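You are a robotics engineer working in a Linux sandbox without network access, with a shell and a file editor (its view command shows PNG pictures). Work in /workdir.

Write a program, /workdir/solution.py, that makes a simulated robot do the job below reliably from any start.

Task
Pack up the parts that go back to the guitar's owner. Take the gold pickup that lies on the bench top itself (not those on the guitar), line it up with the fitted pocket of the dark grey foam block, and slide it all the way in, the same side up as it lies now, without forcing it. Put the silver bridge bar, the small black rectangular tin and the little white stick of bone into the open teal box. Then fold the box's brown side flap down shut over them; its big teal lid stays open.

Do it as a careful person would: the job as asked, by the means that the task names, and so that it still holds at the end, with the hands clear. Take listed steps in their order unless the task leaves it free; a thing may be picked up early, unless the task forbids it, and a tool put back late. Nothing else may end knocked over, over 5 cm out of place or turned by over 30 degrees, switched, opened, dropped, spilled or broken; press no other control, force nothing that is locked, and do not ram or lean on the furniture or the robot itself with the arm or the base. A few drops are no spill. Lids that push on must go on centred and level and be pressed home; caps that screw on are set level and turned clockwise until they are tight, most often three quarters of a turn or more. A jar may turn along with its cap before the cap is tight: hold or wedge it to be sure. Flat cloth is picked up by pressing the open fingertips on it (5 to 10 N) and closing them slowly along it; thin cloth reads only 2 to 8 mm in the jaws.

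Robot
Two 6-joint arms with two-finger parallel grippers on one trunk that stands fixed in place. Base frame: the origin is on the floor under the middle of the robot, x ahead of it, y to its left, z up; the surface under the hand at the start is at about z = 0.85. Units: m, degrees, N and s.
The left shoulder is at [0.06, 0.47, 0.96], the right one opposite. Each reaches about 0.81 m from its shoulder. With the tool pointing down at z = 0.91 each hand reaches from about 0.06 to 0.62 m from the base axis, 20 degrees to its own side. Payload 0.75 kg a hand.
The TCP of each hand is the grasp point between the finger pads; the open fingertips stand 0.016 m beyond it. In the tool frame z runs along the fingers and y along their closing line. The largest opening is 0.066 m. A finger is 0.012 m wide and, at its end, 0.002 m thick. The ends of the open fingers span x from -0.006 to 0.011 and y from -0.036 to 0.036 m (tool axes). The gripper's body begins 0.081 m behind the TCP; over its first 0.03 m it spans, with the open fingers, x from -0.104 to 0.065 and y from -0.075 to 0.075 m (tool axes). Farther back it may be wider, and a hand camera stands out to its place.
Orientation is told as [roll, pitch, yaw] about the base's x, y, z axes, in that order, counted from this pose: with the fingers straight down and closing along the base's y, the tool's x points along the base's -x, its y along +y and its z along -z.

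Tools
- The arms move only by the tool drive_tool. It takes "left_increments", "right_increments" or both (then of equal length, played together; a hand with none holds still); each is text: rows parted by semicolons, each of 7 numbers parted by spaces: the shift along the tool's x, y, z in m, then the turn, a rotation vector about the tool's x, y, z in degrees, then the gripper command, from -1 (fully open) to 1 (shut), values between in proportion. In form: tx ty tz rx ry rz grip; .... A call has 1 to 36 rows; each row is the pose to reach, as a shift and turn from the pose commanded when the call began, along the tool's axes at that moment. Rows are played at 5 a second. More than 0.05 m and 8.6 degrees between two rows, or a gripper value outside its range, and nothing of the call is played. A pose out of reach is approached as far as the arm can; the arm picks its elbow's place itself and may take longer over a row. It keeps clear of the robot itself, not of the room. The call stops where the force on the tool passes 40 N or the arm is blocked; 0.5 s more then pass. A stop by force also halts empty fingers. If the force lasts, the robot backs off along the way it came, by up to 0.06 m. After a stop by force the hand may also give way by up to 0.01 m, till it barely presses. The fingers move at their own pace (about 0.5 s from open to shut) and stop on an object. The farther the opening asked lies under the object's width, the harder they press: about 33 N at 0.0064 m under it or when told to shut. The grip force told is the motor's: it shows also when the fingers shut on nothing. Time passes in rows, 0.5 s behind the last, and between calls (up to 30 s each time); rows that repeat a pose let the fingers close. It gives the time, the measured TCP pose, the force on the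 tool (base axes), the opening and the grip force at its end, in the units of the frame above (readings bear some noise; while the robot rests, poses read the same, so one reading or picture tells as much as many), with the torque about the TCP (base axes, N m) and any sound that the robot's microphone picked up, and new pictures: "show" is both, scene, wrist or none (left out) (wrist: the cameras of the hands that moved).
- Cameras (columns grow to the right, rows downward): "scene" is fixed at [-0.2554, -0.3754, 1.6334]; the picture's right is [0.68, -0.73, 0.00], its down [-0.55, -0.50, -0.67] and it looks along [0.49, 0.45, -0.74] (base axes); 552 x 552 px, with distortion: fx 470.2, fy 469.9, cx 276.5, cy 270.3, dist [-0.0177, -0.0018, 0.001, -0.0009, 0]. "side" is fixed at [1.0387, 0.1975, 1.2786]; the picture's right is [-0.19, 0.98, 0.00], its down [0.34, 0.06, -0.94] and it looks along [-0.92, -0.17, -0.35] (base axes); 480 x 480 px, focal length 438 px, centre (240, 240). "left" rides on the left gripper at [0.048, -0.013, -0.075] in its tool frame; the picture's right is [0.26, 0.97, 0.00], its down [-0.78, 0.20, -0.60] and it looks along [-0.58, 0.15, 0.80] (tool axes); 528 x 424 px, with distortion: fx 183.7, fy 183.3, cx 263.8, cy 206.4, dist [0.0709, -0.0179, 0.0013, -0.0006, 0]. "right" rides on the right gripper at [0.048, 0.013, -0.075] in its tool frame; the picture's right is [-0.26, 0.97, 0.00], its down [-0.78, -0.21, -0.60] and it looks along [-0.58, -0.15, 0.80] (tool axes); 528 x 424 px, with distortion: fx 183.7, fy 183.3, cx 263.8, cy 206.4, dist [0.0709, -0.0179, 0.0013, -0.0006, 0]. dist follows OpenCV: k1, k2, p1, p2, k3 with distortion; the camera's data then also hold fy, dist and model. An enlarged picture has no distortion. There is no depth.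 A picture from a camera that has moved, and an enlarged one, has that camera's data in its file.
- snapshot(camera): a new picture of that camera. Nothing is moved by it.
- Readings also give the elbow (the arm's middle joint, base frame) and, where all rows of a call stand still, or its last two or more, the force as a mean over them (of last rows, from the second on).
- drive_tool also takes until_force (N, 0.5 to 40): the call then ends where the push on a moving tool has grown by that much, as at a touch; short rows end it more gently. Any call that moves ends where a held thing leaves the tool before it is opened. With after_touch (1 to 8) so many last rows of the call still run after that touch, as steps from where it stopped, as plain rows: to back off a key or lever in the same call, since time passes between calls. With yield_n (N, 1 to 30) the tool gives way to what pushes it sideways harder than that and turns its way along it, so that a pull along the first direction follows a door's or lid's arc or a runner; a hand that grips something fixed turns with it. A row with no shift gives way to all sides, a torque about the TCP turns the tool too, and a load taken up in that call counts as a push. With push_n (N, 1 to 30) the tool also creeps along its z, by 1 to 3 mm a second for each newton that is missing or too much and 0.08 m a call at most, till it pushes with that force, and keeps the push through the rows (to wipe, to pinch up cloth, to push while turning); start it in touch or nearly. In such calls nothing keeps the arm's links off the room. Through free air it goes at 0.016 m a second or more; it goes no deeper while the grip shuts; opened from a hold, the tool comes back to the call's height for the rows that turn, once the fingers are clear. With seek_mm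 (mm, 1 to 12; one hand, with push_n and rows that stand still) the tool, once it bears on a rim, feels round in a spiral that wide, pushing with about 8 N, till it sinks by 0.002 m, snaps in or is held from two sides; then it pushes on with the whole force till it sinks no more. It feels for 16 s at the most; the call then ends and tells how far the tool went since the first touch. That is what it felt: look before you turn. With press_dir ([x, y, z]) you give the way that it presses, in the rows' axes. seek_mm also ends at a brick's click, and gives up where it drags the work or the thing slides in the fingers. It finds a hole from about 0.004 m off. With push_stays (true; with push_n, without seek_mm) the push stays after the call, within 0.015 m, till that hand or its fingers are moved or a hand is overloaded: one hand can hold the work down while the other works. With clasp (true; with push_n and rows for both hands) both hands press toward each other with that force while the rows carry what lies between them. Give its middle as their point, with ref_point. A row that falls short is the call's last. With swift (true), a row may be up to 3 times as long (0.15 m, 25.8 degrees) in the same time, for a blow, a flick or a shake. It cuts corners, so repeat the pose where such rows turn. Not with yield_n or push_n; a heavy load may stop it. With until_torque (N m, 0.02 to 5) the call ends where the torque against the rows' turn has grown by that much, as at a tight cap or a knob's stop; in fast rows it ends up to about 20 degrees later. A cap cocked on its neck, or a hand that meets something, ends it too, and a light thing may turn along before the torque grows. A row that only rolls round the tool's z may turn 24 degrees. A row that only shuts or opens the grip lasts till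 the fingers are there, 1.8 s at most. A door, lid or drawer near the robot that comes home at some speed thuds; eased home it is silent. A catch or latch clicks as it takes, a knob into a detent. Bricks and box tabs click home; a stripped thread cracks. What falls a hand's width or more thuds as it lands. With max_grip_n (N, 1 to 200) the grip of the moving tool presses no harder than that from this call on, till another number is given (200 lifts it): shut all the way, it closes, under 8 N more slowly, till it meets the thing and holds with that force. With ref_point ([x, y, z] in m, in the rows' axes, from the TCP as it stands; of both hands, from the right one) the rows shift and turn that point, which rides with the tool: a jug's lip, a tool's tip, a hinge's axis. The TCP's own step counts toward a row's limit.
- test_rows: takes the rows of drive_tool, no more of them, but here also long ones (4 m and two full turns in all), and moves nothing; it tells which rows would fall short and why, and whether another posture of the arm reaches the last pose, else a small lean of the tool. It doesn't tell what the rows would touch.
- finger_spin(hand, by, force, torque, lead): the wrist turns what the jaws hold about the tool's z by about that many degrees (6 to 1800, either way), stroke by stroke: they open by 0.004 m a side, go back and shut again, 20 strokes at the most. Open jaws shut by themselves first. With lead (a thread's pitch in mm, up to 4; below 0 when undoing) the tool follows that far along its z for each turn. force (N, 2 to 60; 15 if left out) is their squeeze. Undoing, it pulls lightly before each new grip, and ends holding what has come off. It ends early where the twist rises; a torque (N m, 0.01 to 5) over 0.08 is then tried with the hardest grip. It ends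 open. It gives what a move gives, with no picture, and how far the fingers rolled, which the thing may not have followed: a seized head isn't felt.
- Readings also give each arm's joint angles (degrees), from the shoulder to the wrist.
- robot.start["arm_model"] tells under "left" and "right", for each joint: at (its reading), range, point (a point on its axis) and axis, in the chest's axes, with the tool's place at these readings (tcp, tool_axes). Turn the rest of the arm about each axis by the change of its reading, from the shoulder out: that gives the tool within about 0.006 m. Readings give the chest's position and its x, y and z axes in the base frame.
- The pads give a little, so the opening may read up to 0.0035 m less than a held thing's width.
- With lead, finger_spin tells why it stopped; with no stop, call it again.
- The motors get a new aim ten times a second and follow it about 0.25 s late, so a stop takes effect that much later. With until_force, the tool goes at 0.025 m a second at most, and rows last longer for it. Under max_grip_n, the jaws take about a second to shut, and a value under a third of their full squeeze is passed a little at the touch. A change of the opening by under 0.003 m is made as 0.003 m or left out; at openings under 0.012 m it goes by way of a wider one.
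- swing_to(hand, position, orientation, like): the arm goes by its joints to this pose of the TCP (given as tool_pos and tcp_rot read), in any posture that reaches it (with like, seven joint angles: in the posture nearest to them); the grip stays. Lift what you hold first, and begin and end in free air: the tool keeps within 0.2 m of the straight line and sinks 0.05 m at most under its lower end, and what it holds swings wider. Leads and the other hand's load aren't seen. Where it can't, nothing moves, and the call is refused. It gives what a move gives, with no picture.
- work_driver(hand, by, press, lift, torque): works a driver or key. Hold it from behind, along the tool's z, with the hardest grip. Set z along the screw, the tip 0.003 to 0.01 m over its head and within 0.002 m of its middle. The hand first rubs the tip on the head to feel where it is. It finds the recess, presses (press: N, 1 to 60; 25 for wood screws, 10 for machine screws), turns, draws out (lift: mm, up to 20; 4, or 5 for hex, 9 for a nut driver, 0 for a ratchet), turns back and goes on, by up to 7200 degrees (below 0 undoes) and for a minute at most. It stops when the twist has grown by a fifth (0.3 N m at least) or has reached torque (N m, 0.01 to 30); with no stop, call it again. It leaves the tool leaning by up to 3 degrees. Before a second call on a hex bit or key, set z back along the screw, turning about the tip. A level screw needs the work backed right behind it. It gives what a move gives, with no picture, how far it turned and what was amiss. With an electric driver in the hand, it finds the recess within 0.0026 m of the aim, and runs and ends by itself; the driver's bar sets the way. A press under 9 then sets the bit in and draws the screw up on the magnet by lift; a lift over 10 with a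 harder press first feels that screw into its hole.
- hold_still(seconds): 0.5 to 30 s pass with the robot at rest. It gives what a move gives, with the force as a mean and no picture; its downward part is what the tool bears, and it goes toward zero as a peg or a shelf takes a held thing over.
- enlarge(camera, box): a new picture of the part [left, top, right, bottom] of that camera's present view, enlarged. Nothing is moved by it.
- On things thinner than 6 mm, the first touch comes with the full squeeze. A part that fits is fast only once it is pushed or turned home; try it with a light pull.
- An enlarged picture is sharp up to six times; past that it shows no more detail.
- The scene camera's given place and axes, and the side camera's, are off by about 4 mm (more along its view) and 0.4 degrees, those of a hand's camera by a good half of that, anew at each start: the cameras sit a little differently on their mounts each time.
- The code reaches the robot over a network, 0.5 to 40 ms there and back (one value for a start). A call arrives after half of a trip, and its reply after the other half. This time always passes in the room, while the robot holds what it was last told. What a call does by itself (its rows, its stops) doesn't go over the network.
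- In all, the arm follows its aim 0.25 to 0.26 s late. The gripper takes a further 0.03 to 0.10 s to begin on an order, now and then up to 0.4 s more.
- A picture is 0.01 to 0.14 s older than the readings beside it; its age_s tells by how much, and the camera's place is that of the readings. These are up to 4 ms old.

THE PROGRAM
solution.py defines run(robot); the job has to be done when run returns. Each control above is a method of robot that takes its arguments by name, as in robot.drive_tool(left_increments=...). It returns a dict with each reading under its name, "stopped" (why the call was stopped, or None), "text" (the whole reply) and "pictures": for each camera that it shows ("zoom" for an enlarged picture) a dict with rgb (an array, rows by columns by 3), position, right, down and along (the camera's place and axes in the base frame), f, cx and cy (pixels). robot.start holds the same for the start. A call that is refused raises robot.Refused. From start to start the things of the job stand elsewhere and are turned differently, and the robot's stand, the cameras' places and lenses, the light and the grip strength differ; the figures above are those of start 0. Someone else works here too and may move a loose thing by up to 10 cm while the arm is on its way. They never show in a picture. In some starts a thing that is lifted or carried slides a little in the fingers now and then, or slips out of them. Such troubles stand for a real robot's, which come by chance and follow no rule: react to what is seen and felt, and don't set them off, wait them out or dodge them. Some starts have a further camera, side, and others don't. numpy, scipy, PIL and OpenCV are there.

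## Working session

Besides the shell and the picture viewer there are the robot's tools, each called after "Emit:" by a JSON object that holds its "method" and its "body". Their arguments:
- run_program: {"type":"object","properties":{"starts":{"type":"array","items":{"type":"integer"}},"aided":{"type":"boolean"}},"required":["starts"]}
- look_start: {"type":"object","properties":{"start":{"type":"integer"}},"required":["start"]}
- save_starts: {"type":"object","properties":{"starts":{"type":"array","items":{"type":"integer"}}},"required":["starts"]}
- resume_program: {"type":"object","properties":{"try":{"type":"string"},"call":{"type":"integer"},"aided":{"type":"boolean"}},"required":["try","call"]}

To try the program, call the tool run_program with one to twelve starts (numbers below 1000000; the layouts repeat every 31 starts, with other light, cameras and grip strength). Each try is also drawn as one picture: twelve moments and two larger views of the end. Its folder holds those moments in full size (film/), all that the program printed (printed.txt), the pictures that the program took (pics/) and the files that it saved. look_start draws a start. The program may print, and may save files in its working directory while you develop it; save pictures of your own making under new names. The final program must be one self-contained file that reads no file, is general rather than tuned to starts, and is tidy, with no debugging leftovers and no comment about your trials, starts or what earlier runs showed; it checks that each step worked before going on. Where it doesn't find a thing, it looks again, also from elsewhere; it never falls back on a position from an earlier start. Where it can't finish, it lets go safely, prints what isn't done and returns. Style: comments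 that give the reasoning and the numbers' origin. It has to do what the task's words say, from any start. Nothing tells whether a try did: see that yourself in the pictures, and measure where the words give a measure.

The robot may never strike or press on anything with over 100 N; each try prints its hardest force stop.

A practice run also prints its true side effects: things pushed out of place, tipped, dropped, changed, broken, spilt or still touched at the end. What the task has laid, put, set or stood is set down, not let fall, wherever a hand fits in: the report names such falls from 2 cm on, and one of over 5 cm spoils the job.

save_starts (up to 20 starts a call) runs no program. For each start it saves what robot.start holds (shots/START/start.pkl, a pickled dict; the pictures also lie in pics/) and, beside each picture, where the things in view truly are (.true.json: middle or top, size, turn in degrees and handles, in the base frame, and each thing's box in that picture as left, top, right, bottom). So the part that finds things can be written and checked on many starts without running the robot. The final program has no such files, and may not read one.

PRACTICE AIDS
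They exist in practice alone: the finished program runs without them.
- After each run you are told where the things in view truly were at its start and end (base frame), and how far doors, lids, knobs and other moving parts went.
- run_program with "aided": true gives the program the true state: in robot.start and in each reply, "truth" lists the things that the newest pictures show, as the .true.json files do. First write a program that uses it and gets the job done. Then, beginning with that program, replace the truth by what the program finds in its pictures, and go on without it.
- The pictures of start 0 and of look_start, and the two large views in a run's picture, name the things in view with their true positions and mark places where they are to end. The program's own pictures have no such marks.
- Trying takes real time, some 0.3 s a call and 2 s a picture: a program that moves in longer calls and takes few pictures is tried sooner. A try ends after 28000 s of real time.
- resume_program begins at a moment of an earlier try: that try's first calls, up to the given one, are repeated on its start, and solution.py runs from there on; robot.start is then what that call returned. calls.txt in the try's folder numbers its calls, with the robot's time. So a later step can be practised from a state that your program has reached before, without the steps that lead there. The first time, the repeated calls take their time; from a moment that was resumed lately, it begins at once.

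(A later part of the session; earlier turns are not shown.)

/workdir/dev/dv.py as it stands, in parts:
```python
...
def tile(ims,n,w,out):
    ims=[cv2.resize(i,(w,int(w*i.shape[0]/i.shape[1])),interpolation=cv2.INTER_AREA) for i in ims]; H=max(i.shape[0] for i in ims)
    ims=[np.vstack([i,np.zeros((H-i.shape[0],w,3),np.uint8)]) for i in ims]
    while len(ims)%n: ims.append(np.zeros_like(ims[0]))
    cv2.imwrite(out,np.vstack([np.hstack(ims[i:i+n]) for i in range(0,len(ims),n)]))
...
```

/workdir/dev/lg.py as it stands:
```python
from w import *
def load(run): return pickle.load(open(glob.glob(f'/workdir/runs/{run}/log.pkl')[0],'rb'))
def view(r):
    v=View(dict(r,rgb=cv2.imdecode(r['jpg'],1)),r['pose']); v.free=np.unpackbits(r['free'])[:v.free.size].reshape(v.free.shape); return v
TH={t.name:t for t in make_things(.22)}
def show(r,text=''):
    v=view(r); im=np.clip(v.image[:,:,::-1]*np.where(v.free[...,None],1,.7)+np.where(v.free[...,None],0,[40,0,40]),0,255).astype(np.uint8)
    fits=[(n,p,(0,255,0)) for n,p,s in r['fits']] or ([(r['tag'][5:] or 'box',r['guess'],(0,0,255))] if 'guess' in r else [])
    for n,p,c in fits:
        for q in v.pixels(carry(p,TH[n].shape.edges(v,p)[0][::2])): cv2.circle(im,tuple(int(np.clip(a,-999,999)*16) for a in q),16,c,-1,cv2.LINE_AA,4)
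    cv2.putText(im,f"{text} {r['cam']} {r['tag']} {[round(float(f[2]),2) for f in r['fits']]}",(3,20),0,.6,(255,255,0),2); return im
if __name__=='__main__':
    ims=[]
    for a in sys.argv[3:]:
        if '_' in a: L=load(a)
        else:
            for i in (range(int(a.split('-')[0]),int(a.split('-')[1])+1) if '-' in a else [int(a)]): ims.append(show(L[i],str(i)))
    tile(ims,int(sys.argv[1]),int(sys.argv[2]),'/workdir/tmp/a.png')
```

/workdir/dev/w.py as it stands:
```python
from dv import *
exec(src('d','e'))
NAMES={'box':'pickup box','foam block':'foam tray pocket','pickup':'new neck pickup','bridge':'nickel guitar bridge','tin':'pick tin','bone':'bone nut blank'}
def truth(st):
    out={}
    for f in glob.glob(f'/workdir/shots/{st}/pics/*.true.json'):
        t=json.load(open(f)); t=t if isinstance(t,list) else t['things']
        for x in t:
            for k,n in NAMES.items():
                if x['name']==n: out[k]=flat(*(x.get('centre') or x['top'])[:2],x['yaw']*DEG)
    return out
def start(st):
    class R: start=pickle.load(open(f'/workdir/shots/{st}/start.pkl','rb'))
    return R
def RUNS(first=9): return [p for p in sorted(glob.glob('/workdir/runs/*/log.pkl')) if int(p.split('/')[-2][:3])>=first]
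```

View /workdir/tmp/a.png

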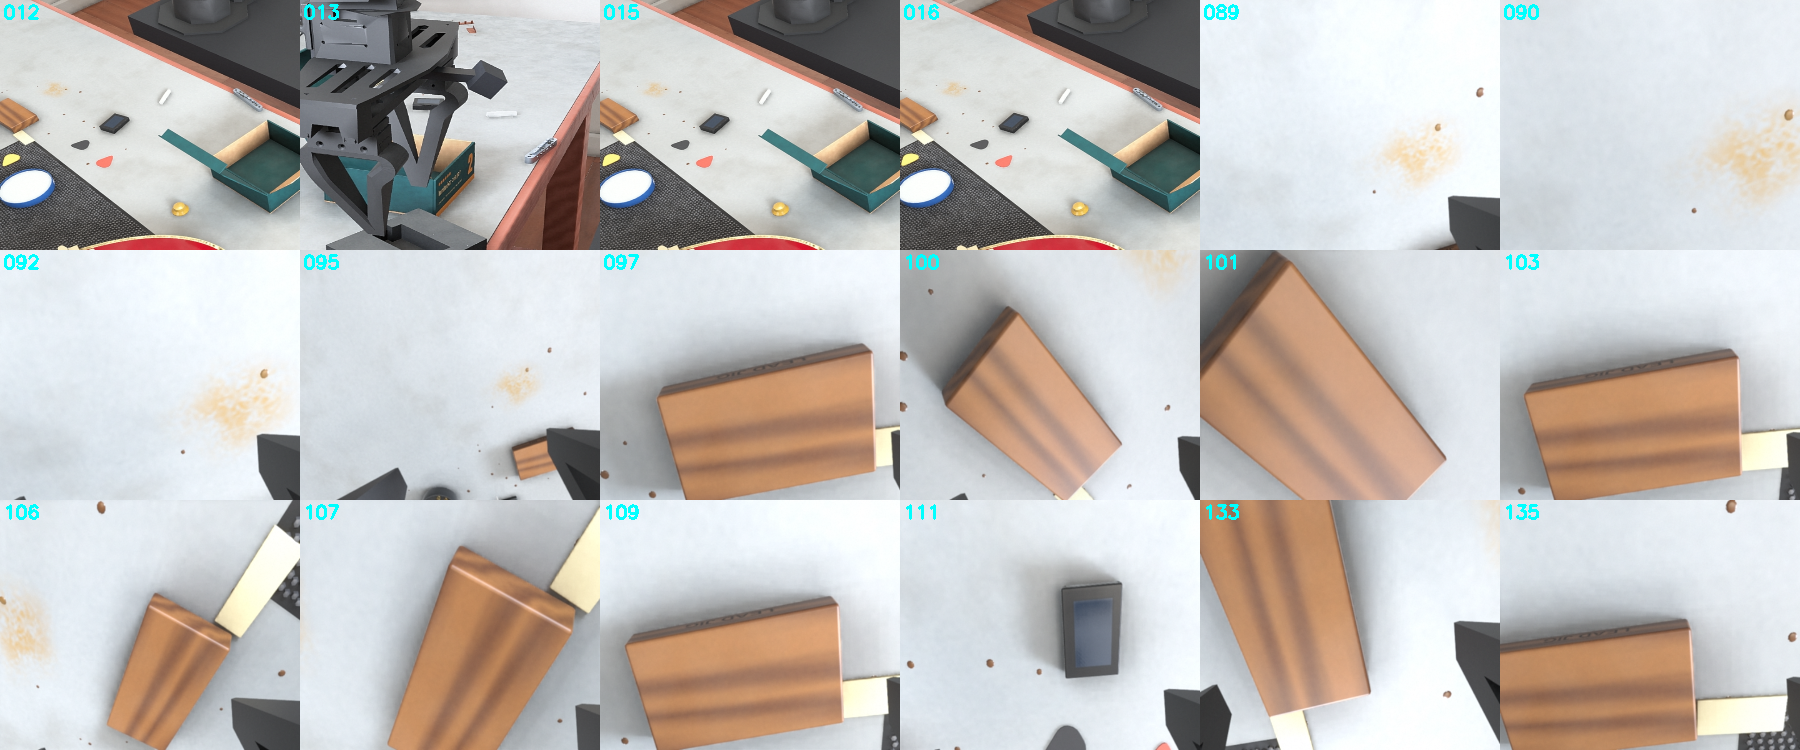

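```bash
cd /workdir && grep -n -i "bridge" runs/043_start146/printed.txt | cut -c1-130 | head -50; python3 - <<'E'
import sys; sys.path.insert(0,'dev')
from lg import *
L=load('043_start146'); k=[i for i,r in enumerate(L) if 'bridge' in r['tag']]
print(k)
tile([show(L[i],str(i)) for i in k[:12]],4,450,'/workdir/tmp/a.png')
E
```

```text
8:  [5] sweep scene bridge NONE
9:  [6] sweep side bridge err [ 162.1 -369.8    0. ] yaw 54.4
159:== prepare ['bridge'] t 326.9 cpu 33
168:  [59] t358 r spot bridge NONE
169:  [60] t358 r spot bridge NONE
170:  [61] t362 r spot bridge NONE
171:  [62] sweep right bridge NONE
172:  [63] sweep scene bridge NONE
173:  [64] sweep side bridge err [ 167.8 -391.6    0. ] yaw 54.4
174:  [65] t375 r spot bridge NONE
175:  [66] sweep right bridge err [ 265.1 -304.7    0. ] yaw 12.2
176:  [67] t381 r spot bridge 0.63 d[2.9 0.7 0.2] err [ 267.9 -304.     0.2] yaw 12.4
178:  [68] t385 r spot bridge NONE
179:  [69] t385 r spot bridge NONE
180:  [70] t390 r spot bridge 0.57 d[-0.2  1.5  0.6] err [ 267.6 -300.4    0.6] yaw 12.7
182:  [71] t394 r spot bridge NONE
183:  [72] t394 r spot bridge NONE
184:  [73] t398 r spot bridge 0.63 d[-0.3 -0.8  1.4] err [ 267.5 -302.1    1.4] yaw 12.8
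200:== pack ['bridge'] t 423.8 cpu 57
201:  [80] t428 r spot bridge 0.75 d[ 2.9 12.4  0.5] err [ 270.7 -289.1    0.5] yaw 13.0
202:  [81] t434 r spot bridge 0.66 d[ -3.5 -10.7  -0.2] err [ 267.2 -299.8   -0.2] yaw 13.5
203:  [82] t437 r spot bridge NONE
204:Trouble: the bridge is not where it was.
205:  [83] t440 r spot bridge 0.58 d[-0.2  2.3 -0.9] err [ 267.  -297.5   -0.9] yaw 12.8
206:  [84] t444 r spot bridge 0.57 d[ 0.4 -1.9 -0.4] err [ 267.3 -299.4   -0.4] yaw 12.6
207:  [85] t446 r spot bridge NONE
208:Trouble: the bridge is not where it was.
209:  [86] t450 r spot bridge 0.56 d[-0.   0.2 -0.2] err [ 267.3 -299.2   -0.2] yaw 12.3
210:  [87] t453 r spot bridge 0.59 d[-0.2 -0.3 -0.6] err [ 267.2 -299.5   -0.6] yaw 12.5
211:  [88] t456 r spot bridge NONE
212:Trouble: the bridge is not where it was.
213:  [89] t460 r spot bridge 0.58 d[-0.  -0.2  0.1] err [ 267.1 -299.7    0.1] yaw 13.0
214:  [90] t463 r spot bridge 0.61 d[0.1 0.2 0.1] err [ 267.2 -299.5    0.1] yaw 12.6
215:  [91] t466 r spot bridge NONE
216:Trouble: the bridge is not where it was.
217:  [92] t470 r spot bridge 0.57 d[ 0.   0.2 -0.5] err [ 267.2 -299.2   -0.5] yaw 12.7
218:  [93] t473 r spot bridge 0.60 d[-0.  -0.3  0.1] err [ 267.2 -299.6    0.1] yaw 12.5
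219:  [94] t476 r spot bridge NONE
220:Trouble: the bridge is not where it was.
221:  [95] t479 r spot bridge 0.60 d[0.1 0.2 0.2] err [ 267.4 -299.4    0.2] yaw 12.8
222:  [96] t482 r spot bridge 0.59 d[-0.3 -0.3  0.1] err [ 267.1 -299.6    0.1] yaw 12.6
223:  [97] t485 r spot bridge 0.62 d[4.9 0.3 0.3] err [ 271.9 -299.3    0.3] yaw 12.8
226:  [98] t498 r spot bridge 0.66 d[ 0.2  1.3 -0.2] err [ 272.2 -298.    -0.2] yaw 12.4
227:  [99] t502 r spot bridge 0.63 d[ 0.1 -1.9  0.7] err [ 272.3 -299.9    0.7] yaw 12.2
228:  [100] t504 r spot bridge 0.70 d[0.  0.6 0.3] err [ 272.3 -299.4    0.3] yaw 12.2
231:  [101] t517 r spot bridge 0.61 d[ 0.6  2.7 -0.1] err [ 272.9 -296.7   -0.1] yaw 12.5
232:  [102] t521 r spot bridge 0.69 d[-0.3 -1.1 -0. ] err [ 272.7 -297.8   -0. ] yaw 12.7
233:  [103] t523 r spot bridge 0.74 d[ 0.7 -1.  -0. ] err [ 273.3 -298.9   -0. ] yaw 12.2
236:  [104] t536 r spot bridge NONE
237:  [105] t540 r spot bridge 0.59 d[-0.3  1.6  0.6] err [ 273.  -297.3    0.6] yaw 13.5
[5, 6, 59, 60, 61, 62, 63, 64, 65, 66, 67, 68, 69, 70, 71, 72, 73, 80, 81, 82, 83, 84, 85, 86, 87, 88, 89, 90, 91, 92, 93, 94, 95, 96, 97, 98, 99, 100, 101, 102, 103, 104, 105, 106, 107, 108, 109, 110, 121, 122, 123, 124, 125, 126, 127]
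```

View /workdir/tmp/a.png

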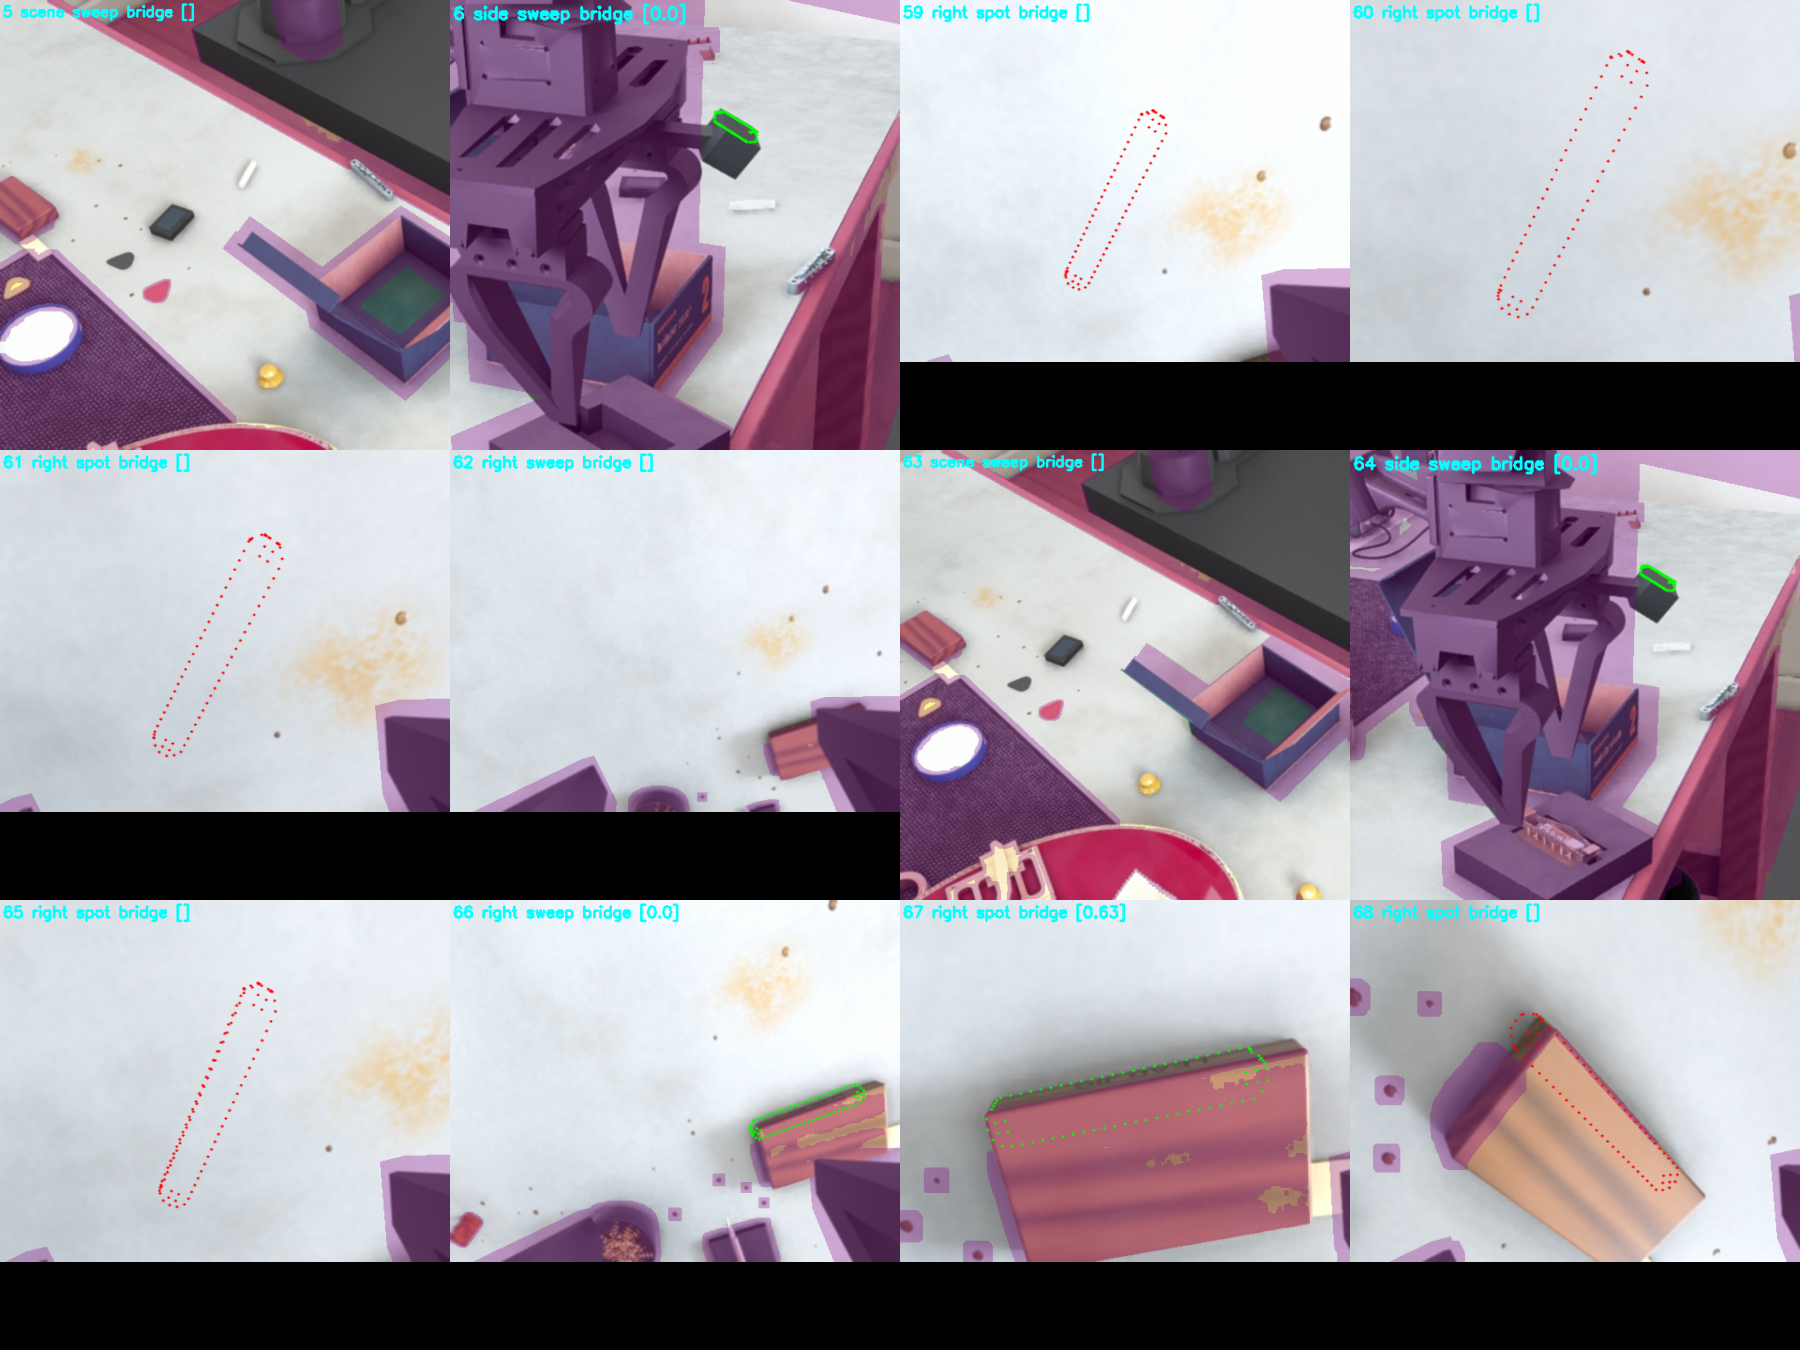

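```bash
cd /workdir && ls && wc -l src/*.py && cat src/g_eyes.py
```

```text
dev
pics
runs
shots
solution.py
src
start0
tmp
   82 src/a_head.py
  212 src/b_arm.py
  256 src/c_view.py
  153 src/d_things.py
  234 src/e_hand.py
  182 src/f_plan.py
  205 src/g_eyes.py
  406 src/h_job.py
 1730 total


# ----------------------------------------------------------------------------
# Finding the things
# ----------------------------------------------------------------------------

LIKELY, ENOUGH, SURE = 0.45, 0.55, 0.75  # shares of a thing's edges that are found


def reddish(colours):
    return colours[..., 0] > 1.3 * colours[..., 1] + 5


def bench_edge(view):
    """The x at which the bench top begins: just beyond its reddish wooden lip."""
    x = np.arange(0.12, 0.4, 2 * MM)
    pixels = view.pixels(np.transpose(grid(x, np.arange(-0.5, 0.5, 0.01), [TABLE])))
    share = (reddish(look_up(view.image, pixels)) & view.shows(pixels)).reshape(len(x), -1).mean(1)
    return x[share >= 0.6 * share.max()].max() if share.max() > 0.15 else x[0]


def level(pose, z=TABLE):
    return flat(*pose[:2, 3], yaw_of(pose), z)


def apart(thing, a, b):
    """How far the thing's corners lie from each other at the two poses."""
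    corners = np.transpose(grid((-0.5, 0.5), (-0.5, 0.5), [0])) * thing.size
    return np.linalg.norm(carry(a, corners) - carry(b, corners), axis=1).max()


def over(thing, points, border=0.0):
    """Which of the points lie within the thing's outline, seen from above."""
    return (np.abs(carry(inverse(thing.pose), points)[:, :2]) < thing.size[:2] / 2 + border).all(1)


def doubts(hand, thing):
    """How far a thing may be off its guess, off the bench and out of level, by who looks."""
    height, tilt = (5, 0.6) if hand is None else (1.5, 0.6) if hand.calibrated else (12, 4)
    if thing.handled and not thing.small:  # a dropped pickup may lean on the foam
        height, tilt = 6, 10
    return np.array([10 * MM, 10 * MM, height * MM, tilt * DEG, tilt * DEG, 8 * DEG])


def around(point, radius):
    return point[:2, None] + (-radius, radius)


def cells_for(thing, things, zone):
    """Where in the zone the thing could lie: on the bench, in the box or on the foam."""
    x_range = np.clip(zone[0], *thing.zone[0] + (0, 0.04))
    cells = np.transpose(grid(np.arange(*x_range, thing.grain), np.arange(*zone[1], thing.grain), [TABLE]))
    under, height = (things[0], BOX_FLOOR) if thing.small else (things[1], FOAM_TOP)
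    if thing.handled and under.pose is not None:
        cells[over(under, cells), 2] += height * MM
    return cells


def mask_decoys(view, thing, things, hand):
    """Hide what has rims like a bar or a stick: the other things, the bench's lip and the studded mat."""
    for other in things if thing.small else things[:1]:
        confirmed = hand and other.seen_by is hand
        if other.pose is not None and other is not thing and (confirmed or things.index(other) < things.index(thing)):
            for frame, half in other.solids:
                view.hide(carry(other.pose @ frame, CORNERS * (half + (2.5 if confirmed else 8) * MM)))
    if thing.small:
        grey, behind = view.image.mean(-1), thing.zone[0, 1]
        mat = (view.bench_x() > behind) & (grey < 0.5 * np.percentile(grey, 90))
        stud = 3 * MM * view.focal / (view.pose[2, 3] - TABLE)  # in pixels
        for decoy, border in ((reddish(view.image), 2), (mat, int(stud) + 2)):
            view.free[cv2.dilate(decoy.astype(np.uint8), np.ones((2 * border + 1,) * 2)) > 0] = 0
    return view


def search(view, thing, cells, hand):
    """The best fit of the thing on any of the cells, or None if none of them is in view."""
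    def fit_from(shape, pose):
        return Sighting(view, shape, pose, doubts(hand, thing), 1.5 * thing.grain)

    # A thing with two like ends keeps the end that it had ahead.
    yaws = thing.yaws + (0 if thing.pose is None else yaw_of(thing.pose) - np.pi / 2)
    fits = [(fit_from(shape, pose), score) for shape in thing.shapes()
            for pose, score in likely_poses(view, shape, cells, yaws, thing.grain, 5)]
    if not fits:
        return None
    best = max(fits, key=lambda fit: fit[0].support + fit[1])[0]
    # A poor fit may have caught a wrong edge: start it again from close by.
    steps = np.array([(0, 1), (0, -1), (1, 0), (-1, 0)]) * thing.grain if best.support < SURE else []
    others = [fit_from(shape, best.guess @ shift(*step)) for step in steps for shape in thing.shapes()]
    return best_of([best, *others])


def resting_pose(pose, thing, box):
    """Things lie level on the bench or the box's floor; only the pickup may get onto the foam."""
    if thing.small:
        return level(pose, TABLE + BOX_FLOOR * MM * (box.pose is not None and over(box, pose[None, :3, 3])[0]))
    return pose if thing.handled and pose[2, 3] > TABLE + 5 * MM else level(pose)


def wedged_poses(pose):
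    """How the pickup can hang in the pocket's mouth: rolled or pitched about its middle, 14 mm up."""
    leans = np.concatenate([turn("x", np.array([35, -35]) * DEG), turn("y", np.array([17, -17]) * DEG)])
    return level(pose, pose[2, 3]) @ shift(z=14 * MM) @ leans @ shift(z=-14 * MM)


def spot(hand, thing, radius=0.03):
    """Look for the thing within radius of where it was, without moving. Returns the sighting."""
    view = mask_decoys(hand.look(thing.outline(radius / 2)), thing, hand.things, hand)
    doubt, least = doubts(hand, thing), 0.2
    if thing.seen_by is hand and not thing.small:  # a few edges tell that it has stayed put
        doubt, least = doubt * (0.4, 0.4, 1, 1, 1, 0.3), 0.07
    fit = Sighting(view, thing.shape, thing.pose, doubt, 1.5 * thing.grain, least)
    if fit.support < SURE:
        other = search(view, thing, cells_for(thing, hand.things, around(thing.pose[:, 3], radius)), hand)
        fit = other if other and other.support > fit.support + 0.05 else fit
    if thing.handled and not thing.small:
        fit = best_of([fit, *(Sighting(view, thing.shape, pose, doubts(hand, thing), 6 * MM)
                              for pose in wedged_poses(fit.pose))])
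    if fit.support < ENOUGH:
        return None
    thing.shape, thing.pose = fit.shape, resting_pose(fit.pose, thing, hand.things[0])
    thing.seen_by = hand if hand.calibrated else None
    if hand.calibrated and not thing.small:  # the seen height of a broad thing tells what error the arm has left
        thing.pose[2, 3] = fit.pose[2, 3]
    return fit


def as_look(hand, thing, fit):
    """A sighting as the calibration takes it.

    Blur and glare shift edges by up to a millimetre, which spoils distance and
    tilt the more, the narrower the thing is. Its bearing stays good.
    """
    eye, share = (inverse(fit.pose) @ fit.view.pose)[:3, 3], MM / thing.size[1]
    covariance = fit.covariance + np.diag(np.repeat([0.5 * MM, 0.2 * DEG], 3) ** 2)
    covariance[:3, :3] += np.outer(eye, eye) * share ** 2
    covariance[3:5, 3:5] += np.eye(2) * share ** 2
    return hand.motors, inverse(hand.pose) @ fit.pose, covariance


def sweep(thing, things, zone, look, hand=None):
    """A likely pose of the thing in a stretch of the bench, or None. look(points) takes the picture."""
    frame = np.transpose(grid(*zone, (TABLE, TABLE + np.ptp(thing.shape.points[:, 2]))))
    fit = search(mask_decoys(look(frame), thing, things, hand), thing, cells_for(thing, things, zone), hand)
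    return resting_pose(fit.pose, thing, things[0]) if fit and fit.support > LIKELY else None


def sight_load(hand):
    """See how the pickup sits in the fingers: they fix its yaw and roll, but it may slide and pitch."""
    held, shape = hand.pose @ hand.hold, hand.load.shape
    view = hand.look(carry(held, shape.points * 1.3), hide_load=False)
    doubt = [4 * MM, MM, 3 * MM, 2 * DEG, 6 * DEG, 2 * DEG]
    fit = Sighting(view, shape, held, doubt, 5 * MM)
    if fit.support < 0.65:
        for along, down, pitch in zip(*grid((-7, 0, 7), (0, 5), (-14, 0, 14))):
            other = Sighting(view, shape, held @ shift(along * MM, 0, -down * MM) @ turn("y", pitch * DEG),
                             doubt, 5 * MM)
            fit = other if other.support > fit.support + 0.05 else fit
    if fit.support < LIKELY:
        raise Trouble("the pickup cannot be made out in the fingers")
    hand.hold = inverse(hand.pose) @ fit.pose
    return fit.pose


def height_in_pocket(pose, foam):
    """How high above the bench the highest corner of the pickup's underside is."""
    return carry(inverse(foam) @ pose, rectangle(*PICKUP_BODY[:2], 0) * MM)[:, 2].max()


def is_entered(pose, foam):
    """Whether a pickup at that pose stands level in the pocket, with its whole underside below the rim."""
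    within = inverse(foam) @ pose
    square = np.abs(within[:2, 3]).max() < 5 * MM and abs(within[0, 0]) > 0.99 and within[2, 2] > 0.99
    return square and height_in_pocket(pose, foam) < (FOAM_TOP - 2) * MM


def is_seated(hand, pickup, foam):
    """Whether the pickup lies on the pocket's floor; the walls fix all but its height and tilt."""
    seat = foam @ shift(z=POCKET_FLOOR * MM)
    view = hand.look(carry(seat, pickup.shape.points * 1.4))
    fit = Sighting(view, pickup.shape, seat, [0.7 * MM, 0.7 * MM, 6 * MM, 3 * DEG, 3 * DEG, DEG], 6 * MM)
    return fit.support > ENOUGH and height_in_pocket(fit.pose, foam) < (POCKET_FLOOR + 4) * MM


def flap_angle(hand, box):
    """Measure how far the flap stands open, and bring the box's pose and shape up to date."""
    view = hand.look(box.outline(0.01))
    angles = np.array([0, 10, 25, 45, 70, 100, 126]) * DEG
    fit = best_of(Sighting(view, box_shape(angle), box.pose, doubts(hand, box), 12 * MM) for angle in angles)
    if fit.support < ENOUGH:
        return None
    hinge = fit.pose @ in_metres(FLAP_HINGE)
    only_hinge = np.array([0.5 * MM, 0.5 * MM, 0.5 * MM, 0.2 * DEG, 15 * DEG, 0.2 * DEG])
    # The box's walls can pass for a half-shut flap, so the angles in between need better
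    # evidence. Seen edge-on, a flap cannot be told from the rim at all.
    eye = (inverse(hinge) @ view.pose)[:3, 3]
    facing = np.abs(np.sin(np.arctan2(eye[2], eye[0]) - angles)) > 0.2
    flaps = {angle: Sighting(view, flap_shape(angle), hinge @ turn("y", -angle), only_hinge, 6 * MM, 0.15)
             for angle in angles[facing]}
    flap = flaps[max(flaps, key=lambda angle: flaps[angle].support + 0.15 * (angle in (0, angles[-1])))]
    if flap.support < ENOUGH:
        return None
    angle = -as_step(inverse(hinge) @ flap.pose)[4]
    box.pose, box.seen_by, box.shape, box.solids = level(fit.pose), hand, box_shape(angle), box_solids(angle)
    return angle
```

```bash
cd /workdir && cat src/h_job.py
```

```text
# ----------------------------------------------------------------------------
# The job
# ----------------------------------------------------------------------------

# Views for calibration: share of the usual distance, and outward lean, sideways lean and spin in degrees.
STUDY_VIEWS = [(1.35, 0, 0, 0), (0.9, -10, 22, 60), (0.9, -10, -22, -70), (0.8, 25, 0, -20),
               (1.1, 10, 15, -40), (1.1, 10, -15, 40), (1.25, 0, 0, 90)]
TRIES = 10
SHUT = 6 * DEG  # the angle of a flap that lies flat is measured to about 2 degrees


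class Job:
    def __init__(self, robot):
        self.cameras = [Camera(robot, name) for name in ("scene", "side") if name in robot.start["pictures"]]
        self.things = make_things(bench_edge(self.cameras[0].plain))
        self.box, self.foam, self.pickup, *self.parts = self.things
        self.left, self.right = (Hand(robot, side, self.things) for side in ("left", "right"))
        self.hand = self.left  # only one hand is over the work at a time

    # ---- Getting ready

    def rest_posture(self, hand):
        """Drawn in before its own shoulder, above the box's lid and out of the other's way."""
        return hand.joints_for(shift(0.25, 1.05 * hand.shoulder[1], TABLE + 0.25) @ DOWN)

    def park(self):
        hand = self.hand
        if hand.load:
            self.put_back()
        hand.travel(self.rest_posture(hand))
        hand.set_opening(WIDE_OPEN)

    def use(self, hand):
        if hand is not self.hand:
            self.park()
            self.hand = hand
        if not hand.calibrated:
            self.study(self.foam if hand is self.left else self.box, 4)
        return hand

    def wake(self):
        """Rise clear of the lid, whose place is not known yet, and find the cameras' true seats."""
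        for self.hand in (self.right, self.left):
            hand = self.hand
            hand.follow([next(hand.exits(hand.q, TABLE + 0.27))[1], self.rest_posture(hand)])
            sightings = [hand.sight_fingers()]
            for spin in (60, -60):  # a dark thing behind the fingers can blot out their edges
                if best_of(sightings).support < 0.9:
                    hand.follow([self.rest_posture(hand) + (0, 0, 0, 0, 0, spin * DEG)])
                    sightings.append(hand.sight_fingers())
            hand.mount = inverse(best_of(sightings).pose) @ hand.mount

    def survey(self):
        """A first idea of where the things lie; each is looked at closely before it is touched."""
        for thing in self.things:
            for camera in self.cameras:
                if thing.pose is None:
                    thing.pose = self.overlook(thing, thing.zone, camera)
        if self.box.pose is None:  # nothing low may be approached before the tall lid is found
            self.locate(self.box)

    def study(self, thing, count):
        """Look at a thing from several sides. That the looks must agree calibrates the arm there."""
        hand, looks = self.hand, []
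        if thing.pose is None:
            self.locate(thing)
        anchor = thing.pose[:2, 3]
        for share, *angles in STUDY_VIEWS:
            hand.travel(hand.vantage(thing.marks(), share * thing.distance, *angles, ignore=[thing]))
            look = as_look(hand, thing, spot(hand, thing, 0.08) or self.locate(thing))
            for looks in (looks + [look], [look]):  # it may have been moved, or a look was wrong
                hand.studies[thing] = anchor, looks
                offset, pose, worst = hand.calibrate()
                if worst < 6:
                    break
            hand.offset, thing.pose = offset, pose
            if len(looks) == count:
                hand.calibrated, thing.seen_by = True, hand
                return
        del hand.studies[thing]
        raise Trouble(f"the {hand.side} hand's looks at the {thing.name} do not agree")

    def prepare(self, hand, thing, count):
        """The arm's errors change across the bench, so it is calibrated wherever it is to work."""
        self.use(hand)
        if thing not in hand.studies:
            self.study(thing, count)

    # ---- Looking

    def overlook(self, thing, zone, camera):
        """Search the zone with a fixed camera."""
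        def look(points):
            view = camera.zoom(points)
            self.left.hide_arm(view)
            self.right.hide_arm(view)
            return view

        return sweep(thing, self.things, zone, look)

    def scan(self, thing, point, distance):
        """Search the bench around the point with the hand's camera."""
        try:
            posture = self.hand.vantage(np.array([[*point[:2], TABLE + 0.01]]), distance, ignore=[thing])
        except Trouble:
            return None
        self.hand.travel(posture)
        return sweep(thing, self.things, around(point, 0.55 * distance), self.hand.look, self.hand)

    def guesses(self, thing):
        """Places where the thing may be: where it was, then wherever a camera finds its like."""
        last = thing.pose
        yield last
        if last is not None:  # it is moved by 10 cm at the most, and seldom bounces farther
            yield self.scan(thing, last[:3, 3], 0.25)
        zone = thing.zone + [(0, 0.04), (-0.08, 0.08)]
        for camera in self.cameras:
            yield self.overlook(thing, zone, camera)
        points = np.transpose(grid(zone[0].mean() + np.array([-0.08, 0.08]),
                                   np.linspace(*zone[1] + (0.08, -0.08), 4), [TABLE]))
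        if thing is not self.box and self.box.pose is not None:  # in it, and under its lid and flap
            sides = np.array([(0, 0, 0), (1, 0, 0), (-1, 0, 0), (0, 1, 0), (0, -1, 0)])
            points = np.vstack([points, carry(self.box.pose, 0.09 * sides)])
        middle = zone.mean(1) if last is None else last[:2, 3]
        for point in sorted(points, key=lambda point: np.linalg.norm(point[:2] - middle)):
            yield self.scan(thing, point, 0.2 if thing.small else 0.26)

    def inspect(self, thing, radius):
        """Go and look closely at the thing's supposed place. Returns the sighting or None."""
        for _, *angles in STUDY_VIEWS[:3]:
            try:
                posture = self.hand.vantage(thing.marks(), thing.distance, *angles, ignore=[thing])
            except Trouble:
                return None
            self.hand.travel(posture)
            fit = spot(self.hand, thing, radius)
            if fit or not (thing.small and self.hand.dazzled):  # glare swallows a light part, but not from all sides
                break
        return fit

    def locate(self, thing):
        """A fresh, close sighting of the thing."""
        hand, last = self.hand, thing.pose
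        fit = last is not None and hand.faces(thing) and spot(hand, thing)
        if fit:
            return fit
        for guess in self.guesses(thing):
            if guess is not None:
                thing.pose, thing.seen_by = guess, None
                fit = self.inspect(thing, 0.05)
                if fit:
                    return fit
                thing.pose = last
        thing.pose = None if thing.small else last
        raise Trouble(f"the {thing.name} is not to be seen")

    def check_stayed(self, thing, planned):
        """A look on the way: someone may have moved the thing since the plan was made."""
        hand, posture = self.hand, self.hand.q
        seen = spot(hand, thing)
        # From close above, the fingers may hide the box's rim, and its floor's edges may pass for it.
        trusted = seen and (seen.support > 0.7 or apart(thing, thing.pose, planned) < 6 * MM)
        stepped_back = thing is self.box and not trusted
        if stepped_back:
            thing.pose = planned
            seen = self.inspect(thing, 0.1)
        if not seen:
            if hand.load:  # nothing is carried about on a search
                self.put_back()
            self.locate(thing)
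            raise Trouble(f"the {thing.name} had to be looked for")
        if apart(thing, thing.pose, planned) > 12 * MM:
            raise Trouble(f"the {thing.name} is not where it was")
        if stepped_back:
            hand.travel(posture)

    def in_box(self, part):
        return part.pose is not None and over(self.box, part.pose[None, :3, 3])[0]

    # ---- Taking and letting go

    def press(self, tool):
        """Bring the shut fingertips to the tool pose and on down till they press lightly. Returns the depth."""
        hand = self.hand
        hand.set_opening(0)
        hand.travel(hand.joints_for(tool @ shift(z=-HOVER[1])))
        hand.go_straight(tool @ shift(z=-HOVER[2:4]))
        hand.settle(hand.joints_for(tool @ shift(z=-HOVER[3])))
        for depth in np.arange(4, 25, 2) * MM:
            if hand.touch_down(hand.joints_for(shift(z=-depth) @ tool)) > 2.5 * MM:  # about 10 N
                break
        return depth

    def drag(self, thing):
        """Press on the thing and slide it out to where the fingers fit round it."""
        hand = self.hand
        path = plan_dragging(hand, thing, plan_pressing(hand, thing))
        depth = self.press(path[0])
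        thing.pose, thing.handled = path[-1] @ inverse(path[0]) @ thing.pose, True
        hand.go_straight(shift(z=-depth) @ path, 0.004, free=False)

    def take(self, thing, onward=None):
        hand, planned = self.hand, thing.pose
        try:
            grasp, width = plan_grasp(hand, thing, onward)
        except Trouble:
            self.drag(thing)
            raise
        hand.set_opening(width + FINGER_ROOM)
        hand.travel(hand.joints_for(planned @ grasp @ shift(z=-HOVER[0])))
        leaning = planned[2, 2] < np.cos(10 * DEG)  # then what it leans on hides part of it from here
        for height in HOVER[2:4]:
            there = leaning or spot(hand, thing) or (thing.small and hand.dazzled)  # in glare the last look stands
            if not there or apart(thing, thing.pose, planned) > 12 * MM:
                raise Trouble(f"the {thing.name} is not where it was")
            hand.go_straight([thing.pose @ grasp @ shift(z=-height)])
        hand.settle(hand.joints_for(thing.pose @ grasp @ shift(z=-HOVER[3])))
        if hand.touch_down(hand.joints_for(thing.pose @ grasp)) > 5 * MM:
            raise Trouble(f"the fingers landed on something at the {thing.name}")
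        hand.set_opening(0)
        thing.handled = True
        if not max(width - 5 * MM, MM) < hand.width < width + 4 * MM:  # the pads give by up to 3.5 mm
            raise Trouble(f"the fingers missed the {thing.name}")
        hand.load, hand.hold, hand.origin = thing, inverse(grasp), thing.pose @ grasp
        thing.pose, thing.fallen = None, False
        hand.go_straight(hand.origin @ shift(z=-np.array([0.015, LIFT])))

    def let_go(self, floor):
        """Open the fingers a little; the load stays below them, on a floor of that height."""
        hand = self.hand
        hand.set_opening(min(max(hand.width + RELEASE + 2 * MM, 13 * MM), WIDE_OPEN))
        hand.load.pose, hand.load.seen_by = level(hand.pose @ hand.hold, floor), None
        hand.load = None

    def put_back(self):
        """Set the load down where it was taken."""
        hand = self.hand
        above = hand.origin @ shift(z=-LIFT)
        floor = (hand.origin @ hand.hold)[2, 3]
        hand.travel(hand.joints_for(above))
        hand.touch_down(hand.joints_for(hand.origin))
        self.let_go(floor)
        hand.go_straight([above])

    # ---- The steps

    def seat_pickup(self):
        hand, foam, pickup = self.use(self.left), self.foam, self.pickup

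        def onward(hold):
            try:
                return plan_seating(hand, foam, hold)[1]
            except Trouble:
                return np.inf

        if not hand.load:
            # Only a look from straight above tells how a pickup lies in the pocket's mouth.
            if pickup.handled and is_seated(hand, pickup, (self.inspect(foam, 0.05) or self.locate(foam)).pose):
                return
            self.locate(pickup)
            if is_entered(pickup.pose, foam.pose):
                self.press(plan_pressing(hand, pickup))
                raise Trouble("the pickup had stuck on its way down the pocket")
            self.take(pickup, onward)
        try:
            sight_load(hand)
            way, _ = plan_seating(hand, foam, hand.hold)
        except Trouble:  # it has slid too far in the fingers: take it afresh
            self.put_back()
            raise
        planned = foam.pose
        hand.travel(hand.joints_for(planned @ way[0] @ inverse(hand.hold)))
        for step in way[1:3]:  # the camera sees pocket and pickup together, so its own errors cancel
            self.check_stayed(foam, planned)
            sight_load(hand)
            tool = foam.pose @ step @ inverse(hand.hold)
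            hand.go_straight([tool], 0.005)
            hand.settle(hand.joints_for(tool))
        tools = foam.pose @ way @ inverse(hand.hold)
        try:
            hand.go_straight(tools[3:-1], 0.002, free=False)
            hand.touch_down(hand.joints_for(tools[-1]))
        finally:  # drawn out again, the pickup could lift the block with it
            self.let_go(TABLE + POCKET_FLOOR * MM)
        foam.pose = foam.pose @ shift(*way[-1, :2, 3])
        hand.draw_back(0.05)
        if not is_seated(hand, pickup, self.locate(foam).pose):
            raise Trouble("the pickup has not slid all the way in")

    def pack(self, part):
        hand, box = self.use(self.right), self.box
        if hand.load not in (None, part):
            self.put_back()
        if not hand.load:
            self.locate(part)
            if self.in_box(part) and not part.fallen:
                return
            part.fallen = False  # what fell into the box gets one try at being laid down properly
            self.take(part)
        path, planned = plan_placing(hand, box), box.pose
        hand.travel(hand.joints_for(planned @ path[0]))
        self.check_stayed(box, planned)
        hand.go_straight(box.pose @ path[:-1])
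        if hand.touch_down(hand.joints_for(box.pose @ path[-1])) > 12 * MM:
            raise Trouble(f"the {part.name} has not reached the box's floor")
        self.let_go(TABLE + BOX_FLOOR * MM)
        hand.go_straight(box.pose @ path[-2::-1])
        hand.set_opening(hand.opening + 0.015)
        self.locate(part)
        if not self.in_box(part):
            raise Trouble(f"the {part.name} is not in the box")
        if part.name == "tin":  # the pads pinch its overhanging lid, which lifts if the tin slides in them
            tool = plan_pressing(hand, part)
            self.press(tool)
            hand.go_straight(tool @ shift(z=-HOVER[2:0:-1]))
            hand.set_opening(part.size[1] + FINGER_ROOM)

    def look_at_flap(self):
        """Its angle, seen from a slant across the hinge, where the height of its edge shows."""
        hand, box = self.hand, self.box
        hand.set_opening(WIDE_OPEN)
        for slant in (20, -20, 0):
            across = (hand.heading(box.pose[:3, 3]).T @ box.pose)[:2, 0]
            hand.travel(hand.vantage(box.marks(), 0.14, *slant * across * np.sign(across[0]), ignore=[box]))
            angle = flap_angle(hand, box)
            if angle is not None:
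                return angle
        self.locate(box)
        raise Trouble("the flap cannot be made out")

    def fold_flap(self):
        box, angle = self.box, self.look_at_flap()
        if angle < SHUT:
            return
        hand, path = plan_folding((self.hand, self.left if self.hand is self.right else self.right), box, angle)
        if hand is not self.hand:
            self.use(hand)
            self.look_at_flap()
        planned = box.pose
        hand.set_opening(0)
        hand.travel(hand.joints_for(planned @ path[0]))
        self.check_stayed(box, planned)
        hand.go_straight(box.pose @ path[:3])
        hand.go_straight(box.pose @ path[3:], 0.006, free=False)
        hand.play([hand.command] * 4)  # a moment for the fold to set
        box.shape, box.solids = box_shape(0), box_solids(0)
        hand.draw_back(0.04)
        if self.look_at_flap() > SHUT:
            raise Trouble("the flap is not shut")

    # ---- Trying again

    def recover(self):
        """After trouble: note a lost load, and draw back from whatever is near."""
        hand = self.hand
        if hand.load:
            hand.set_opening(0)
            if hand.width < 2 * MM:
                hand.load.fallen = True
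                self.let_go(TABLE)
        elif hand.opening == 0 and hand.width > MM:  # shut on something that it should not hold
            hand.set_opening(min(hand.width + FINGER_ROOM, WIDE_OPEN))
        depth = TABLE + 0.085 - hand.pose[2, 3]
        if depth > 0:
            hand.draw_back(depth)
        if not hand.load and hand.clearance(hand.q[None], WIDE_OPEN) > 0:
            hand.set_opening(WIDE_OPEN)  # out of the camera's way

    def persist(self, step, *arguments, tries=TRIES):
        """Repeat a step till it works. Each step starts from what it finds."""
        for attempt in range(tries + 1):
            try:
                if attempt:
                    self.recover()
                if attempt < tries:
                    step(*arguments)
                    return True
            except Trouble as trouble:
                print(f"Trouble: {trouble}.")
        return False

    def run(self):
        """Returns what is not done."""
        self.persist(self.wake)
        self.persist(self.survey, tries=2)
        self.persist(self.prepare, self.left, self.box, 2, tries=2)
        self.persist(self.prepare, self.left, self.pickup, 3, tries=2)
        undone = [] if self.persist(self.seat_pickup) else ["the pickup is not seated in the foam"]
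        for part in self.parts:  # all three are seen closely first, so that taking one does not knock another
            self.persist(self.prepare, self.right, part, 3, tries=2)
        # The second round looks at each part once more before the flap hides it.
        packed = {part: self.persist(self.pack, part, tries=tries) for tries in (TRIES, 2) for part in self.parts}
        undone += [f"the {part.name} is not seen in the box" for part in self.parts if not packed[part]]
        left_out = self.hand.load or any(part.pose is not None and not self.in_box(part) for part in self.parts)
        if left_out or not self.persist(self.fold_flap):
            undone.append("the flap is not shut")
        if not self.persist(self.park, tries=3):
            undone.append("the hand is not clear")
        return undone


def run(robot):
    undone = Job(robot).run()
    print("Not done: " + "; ".join(undone) + "." if undone else "Done.")
```

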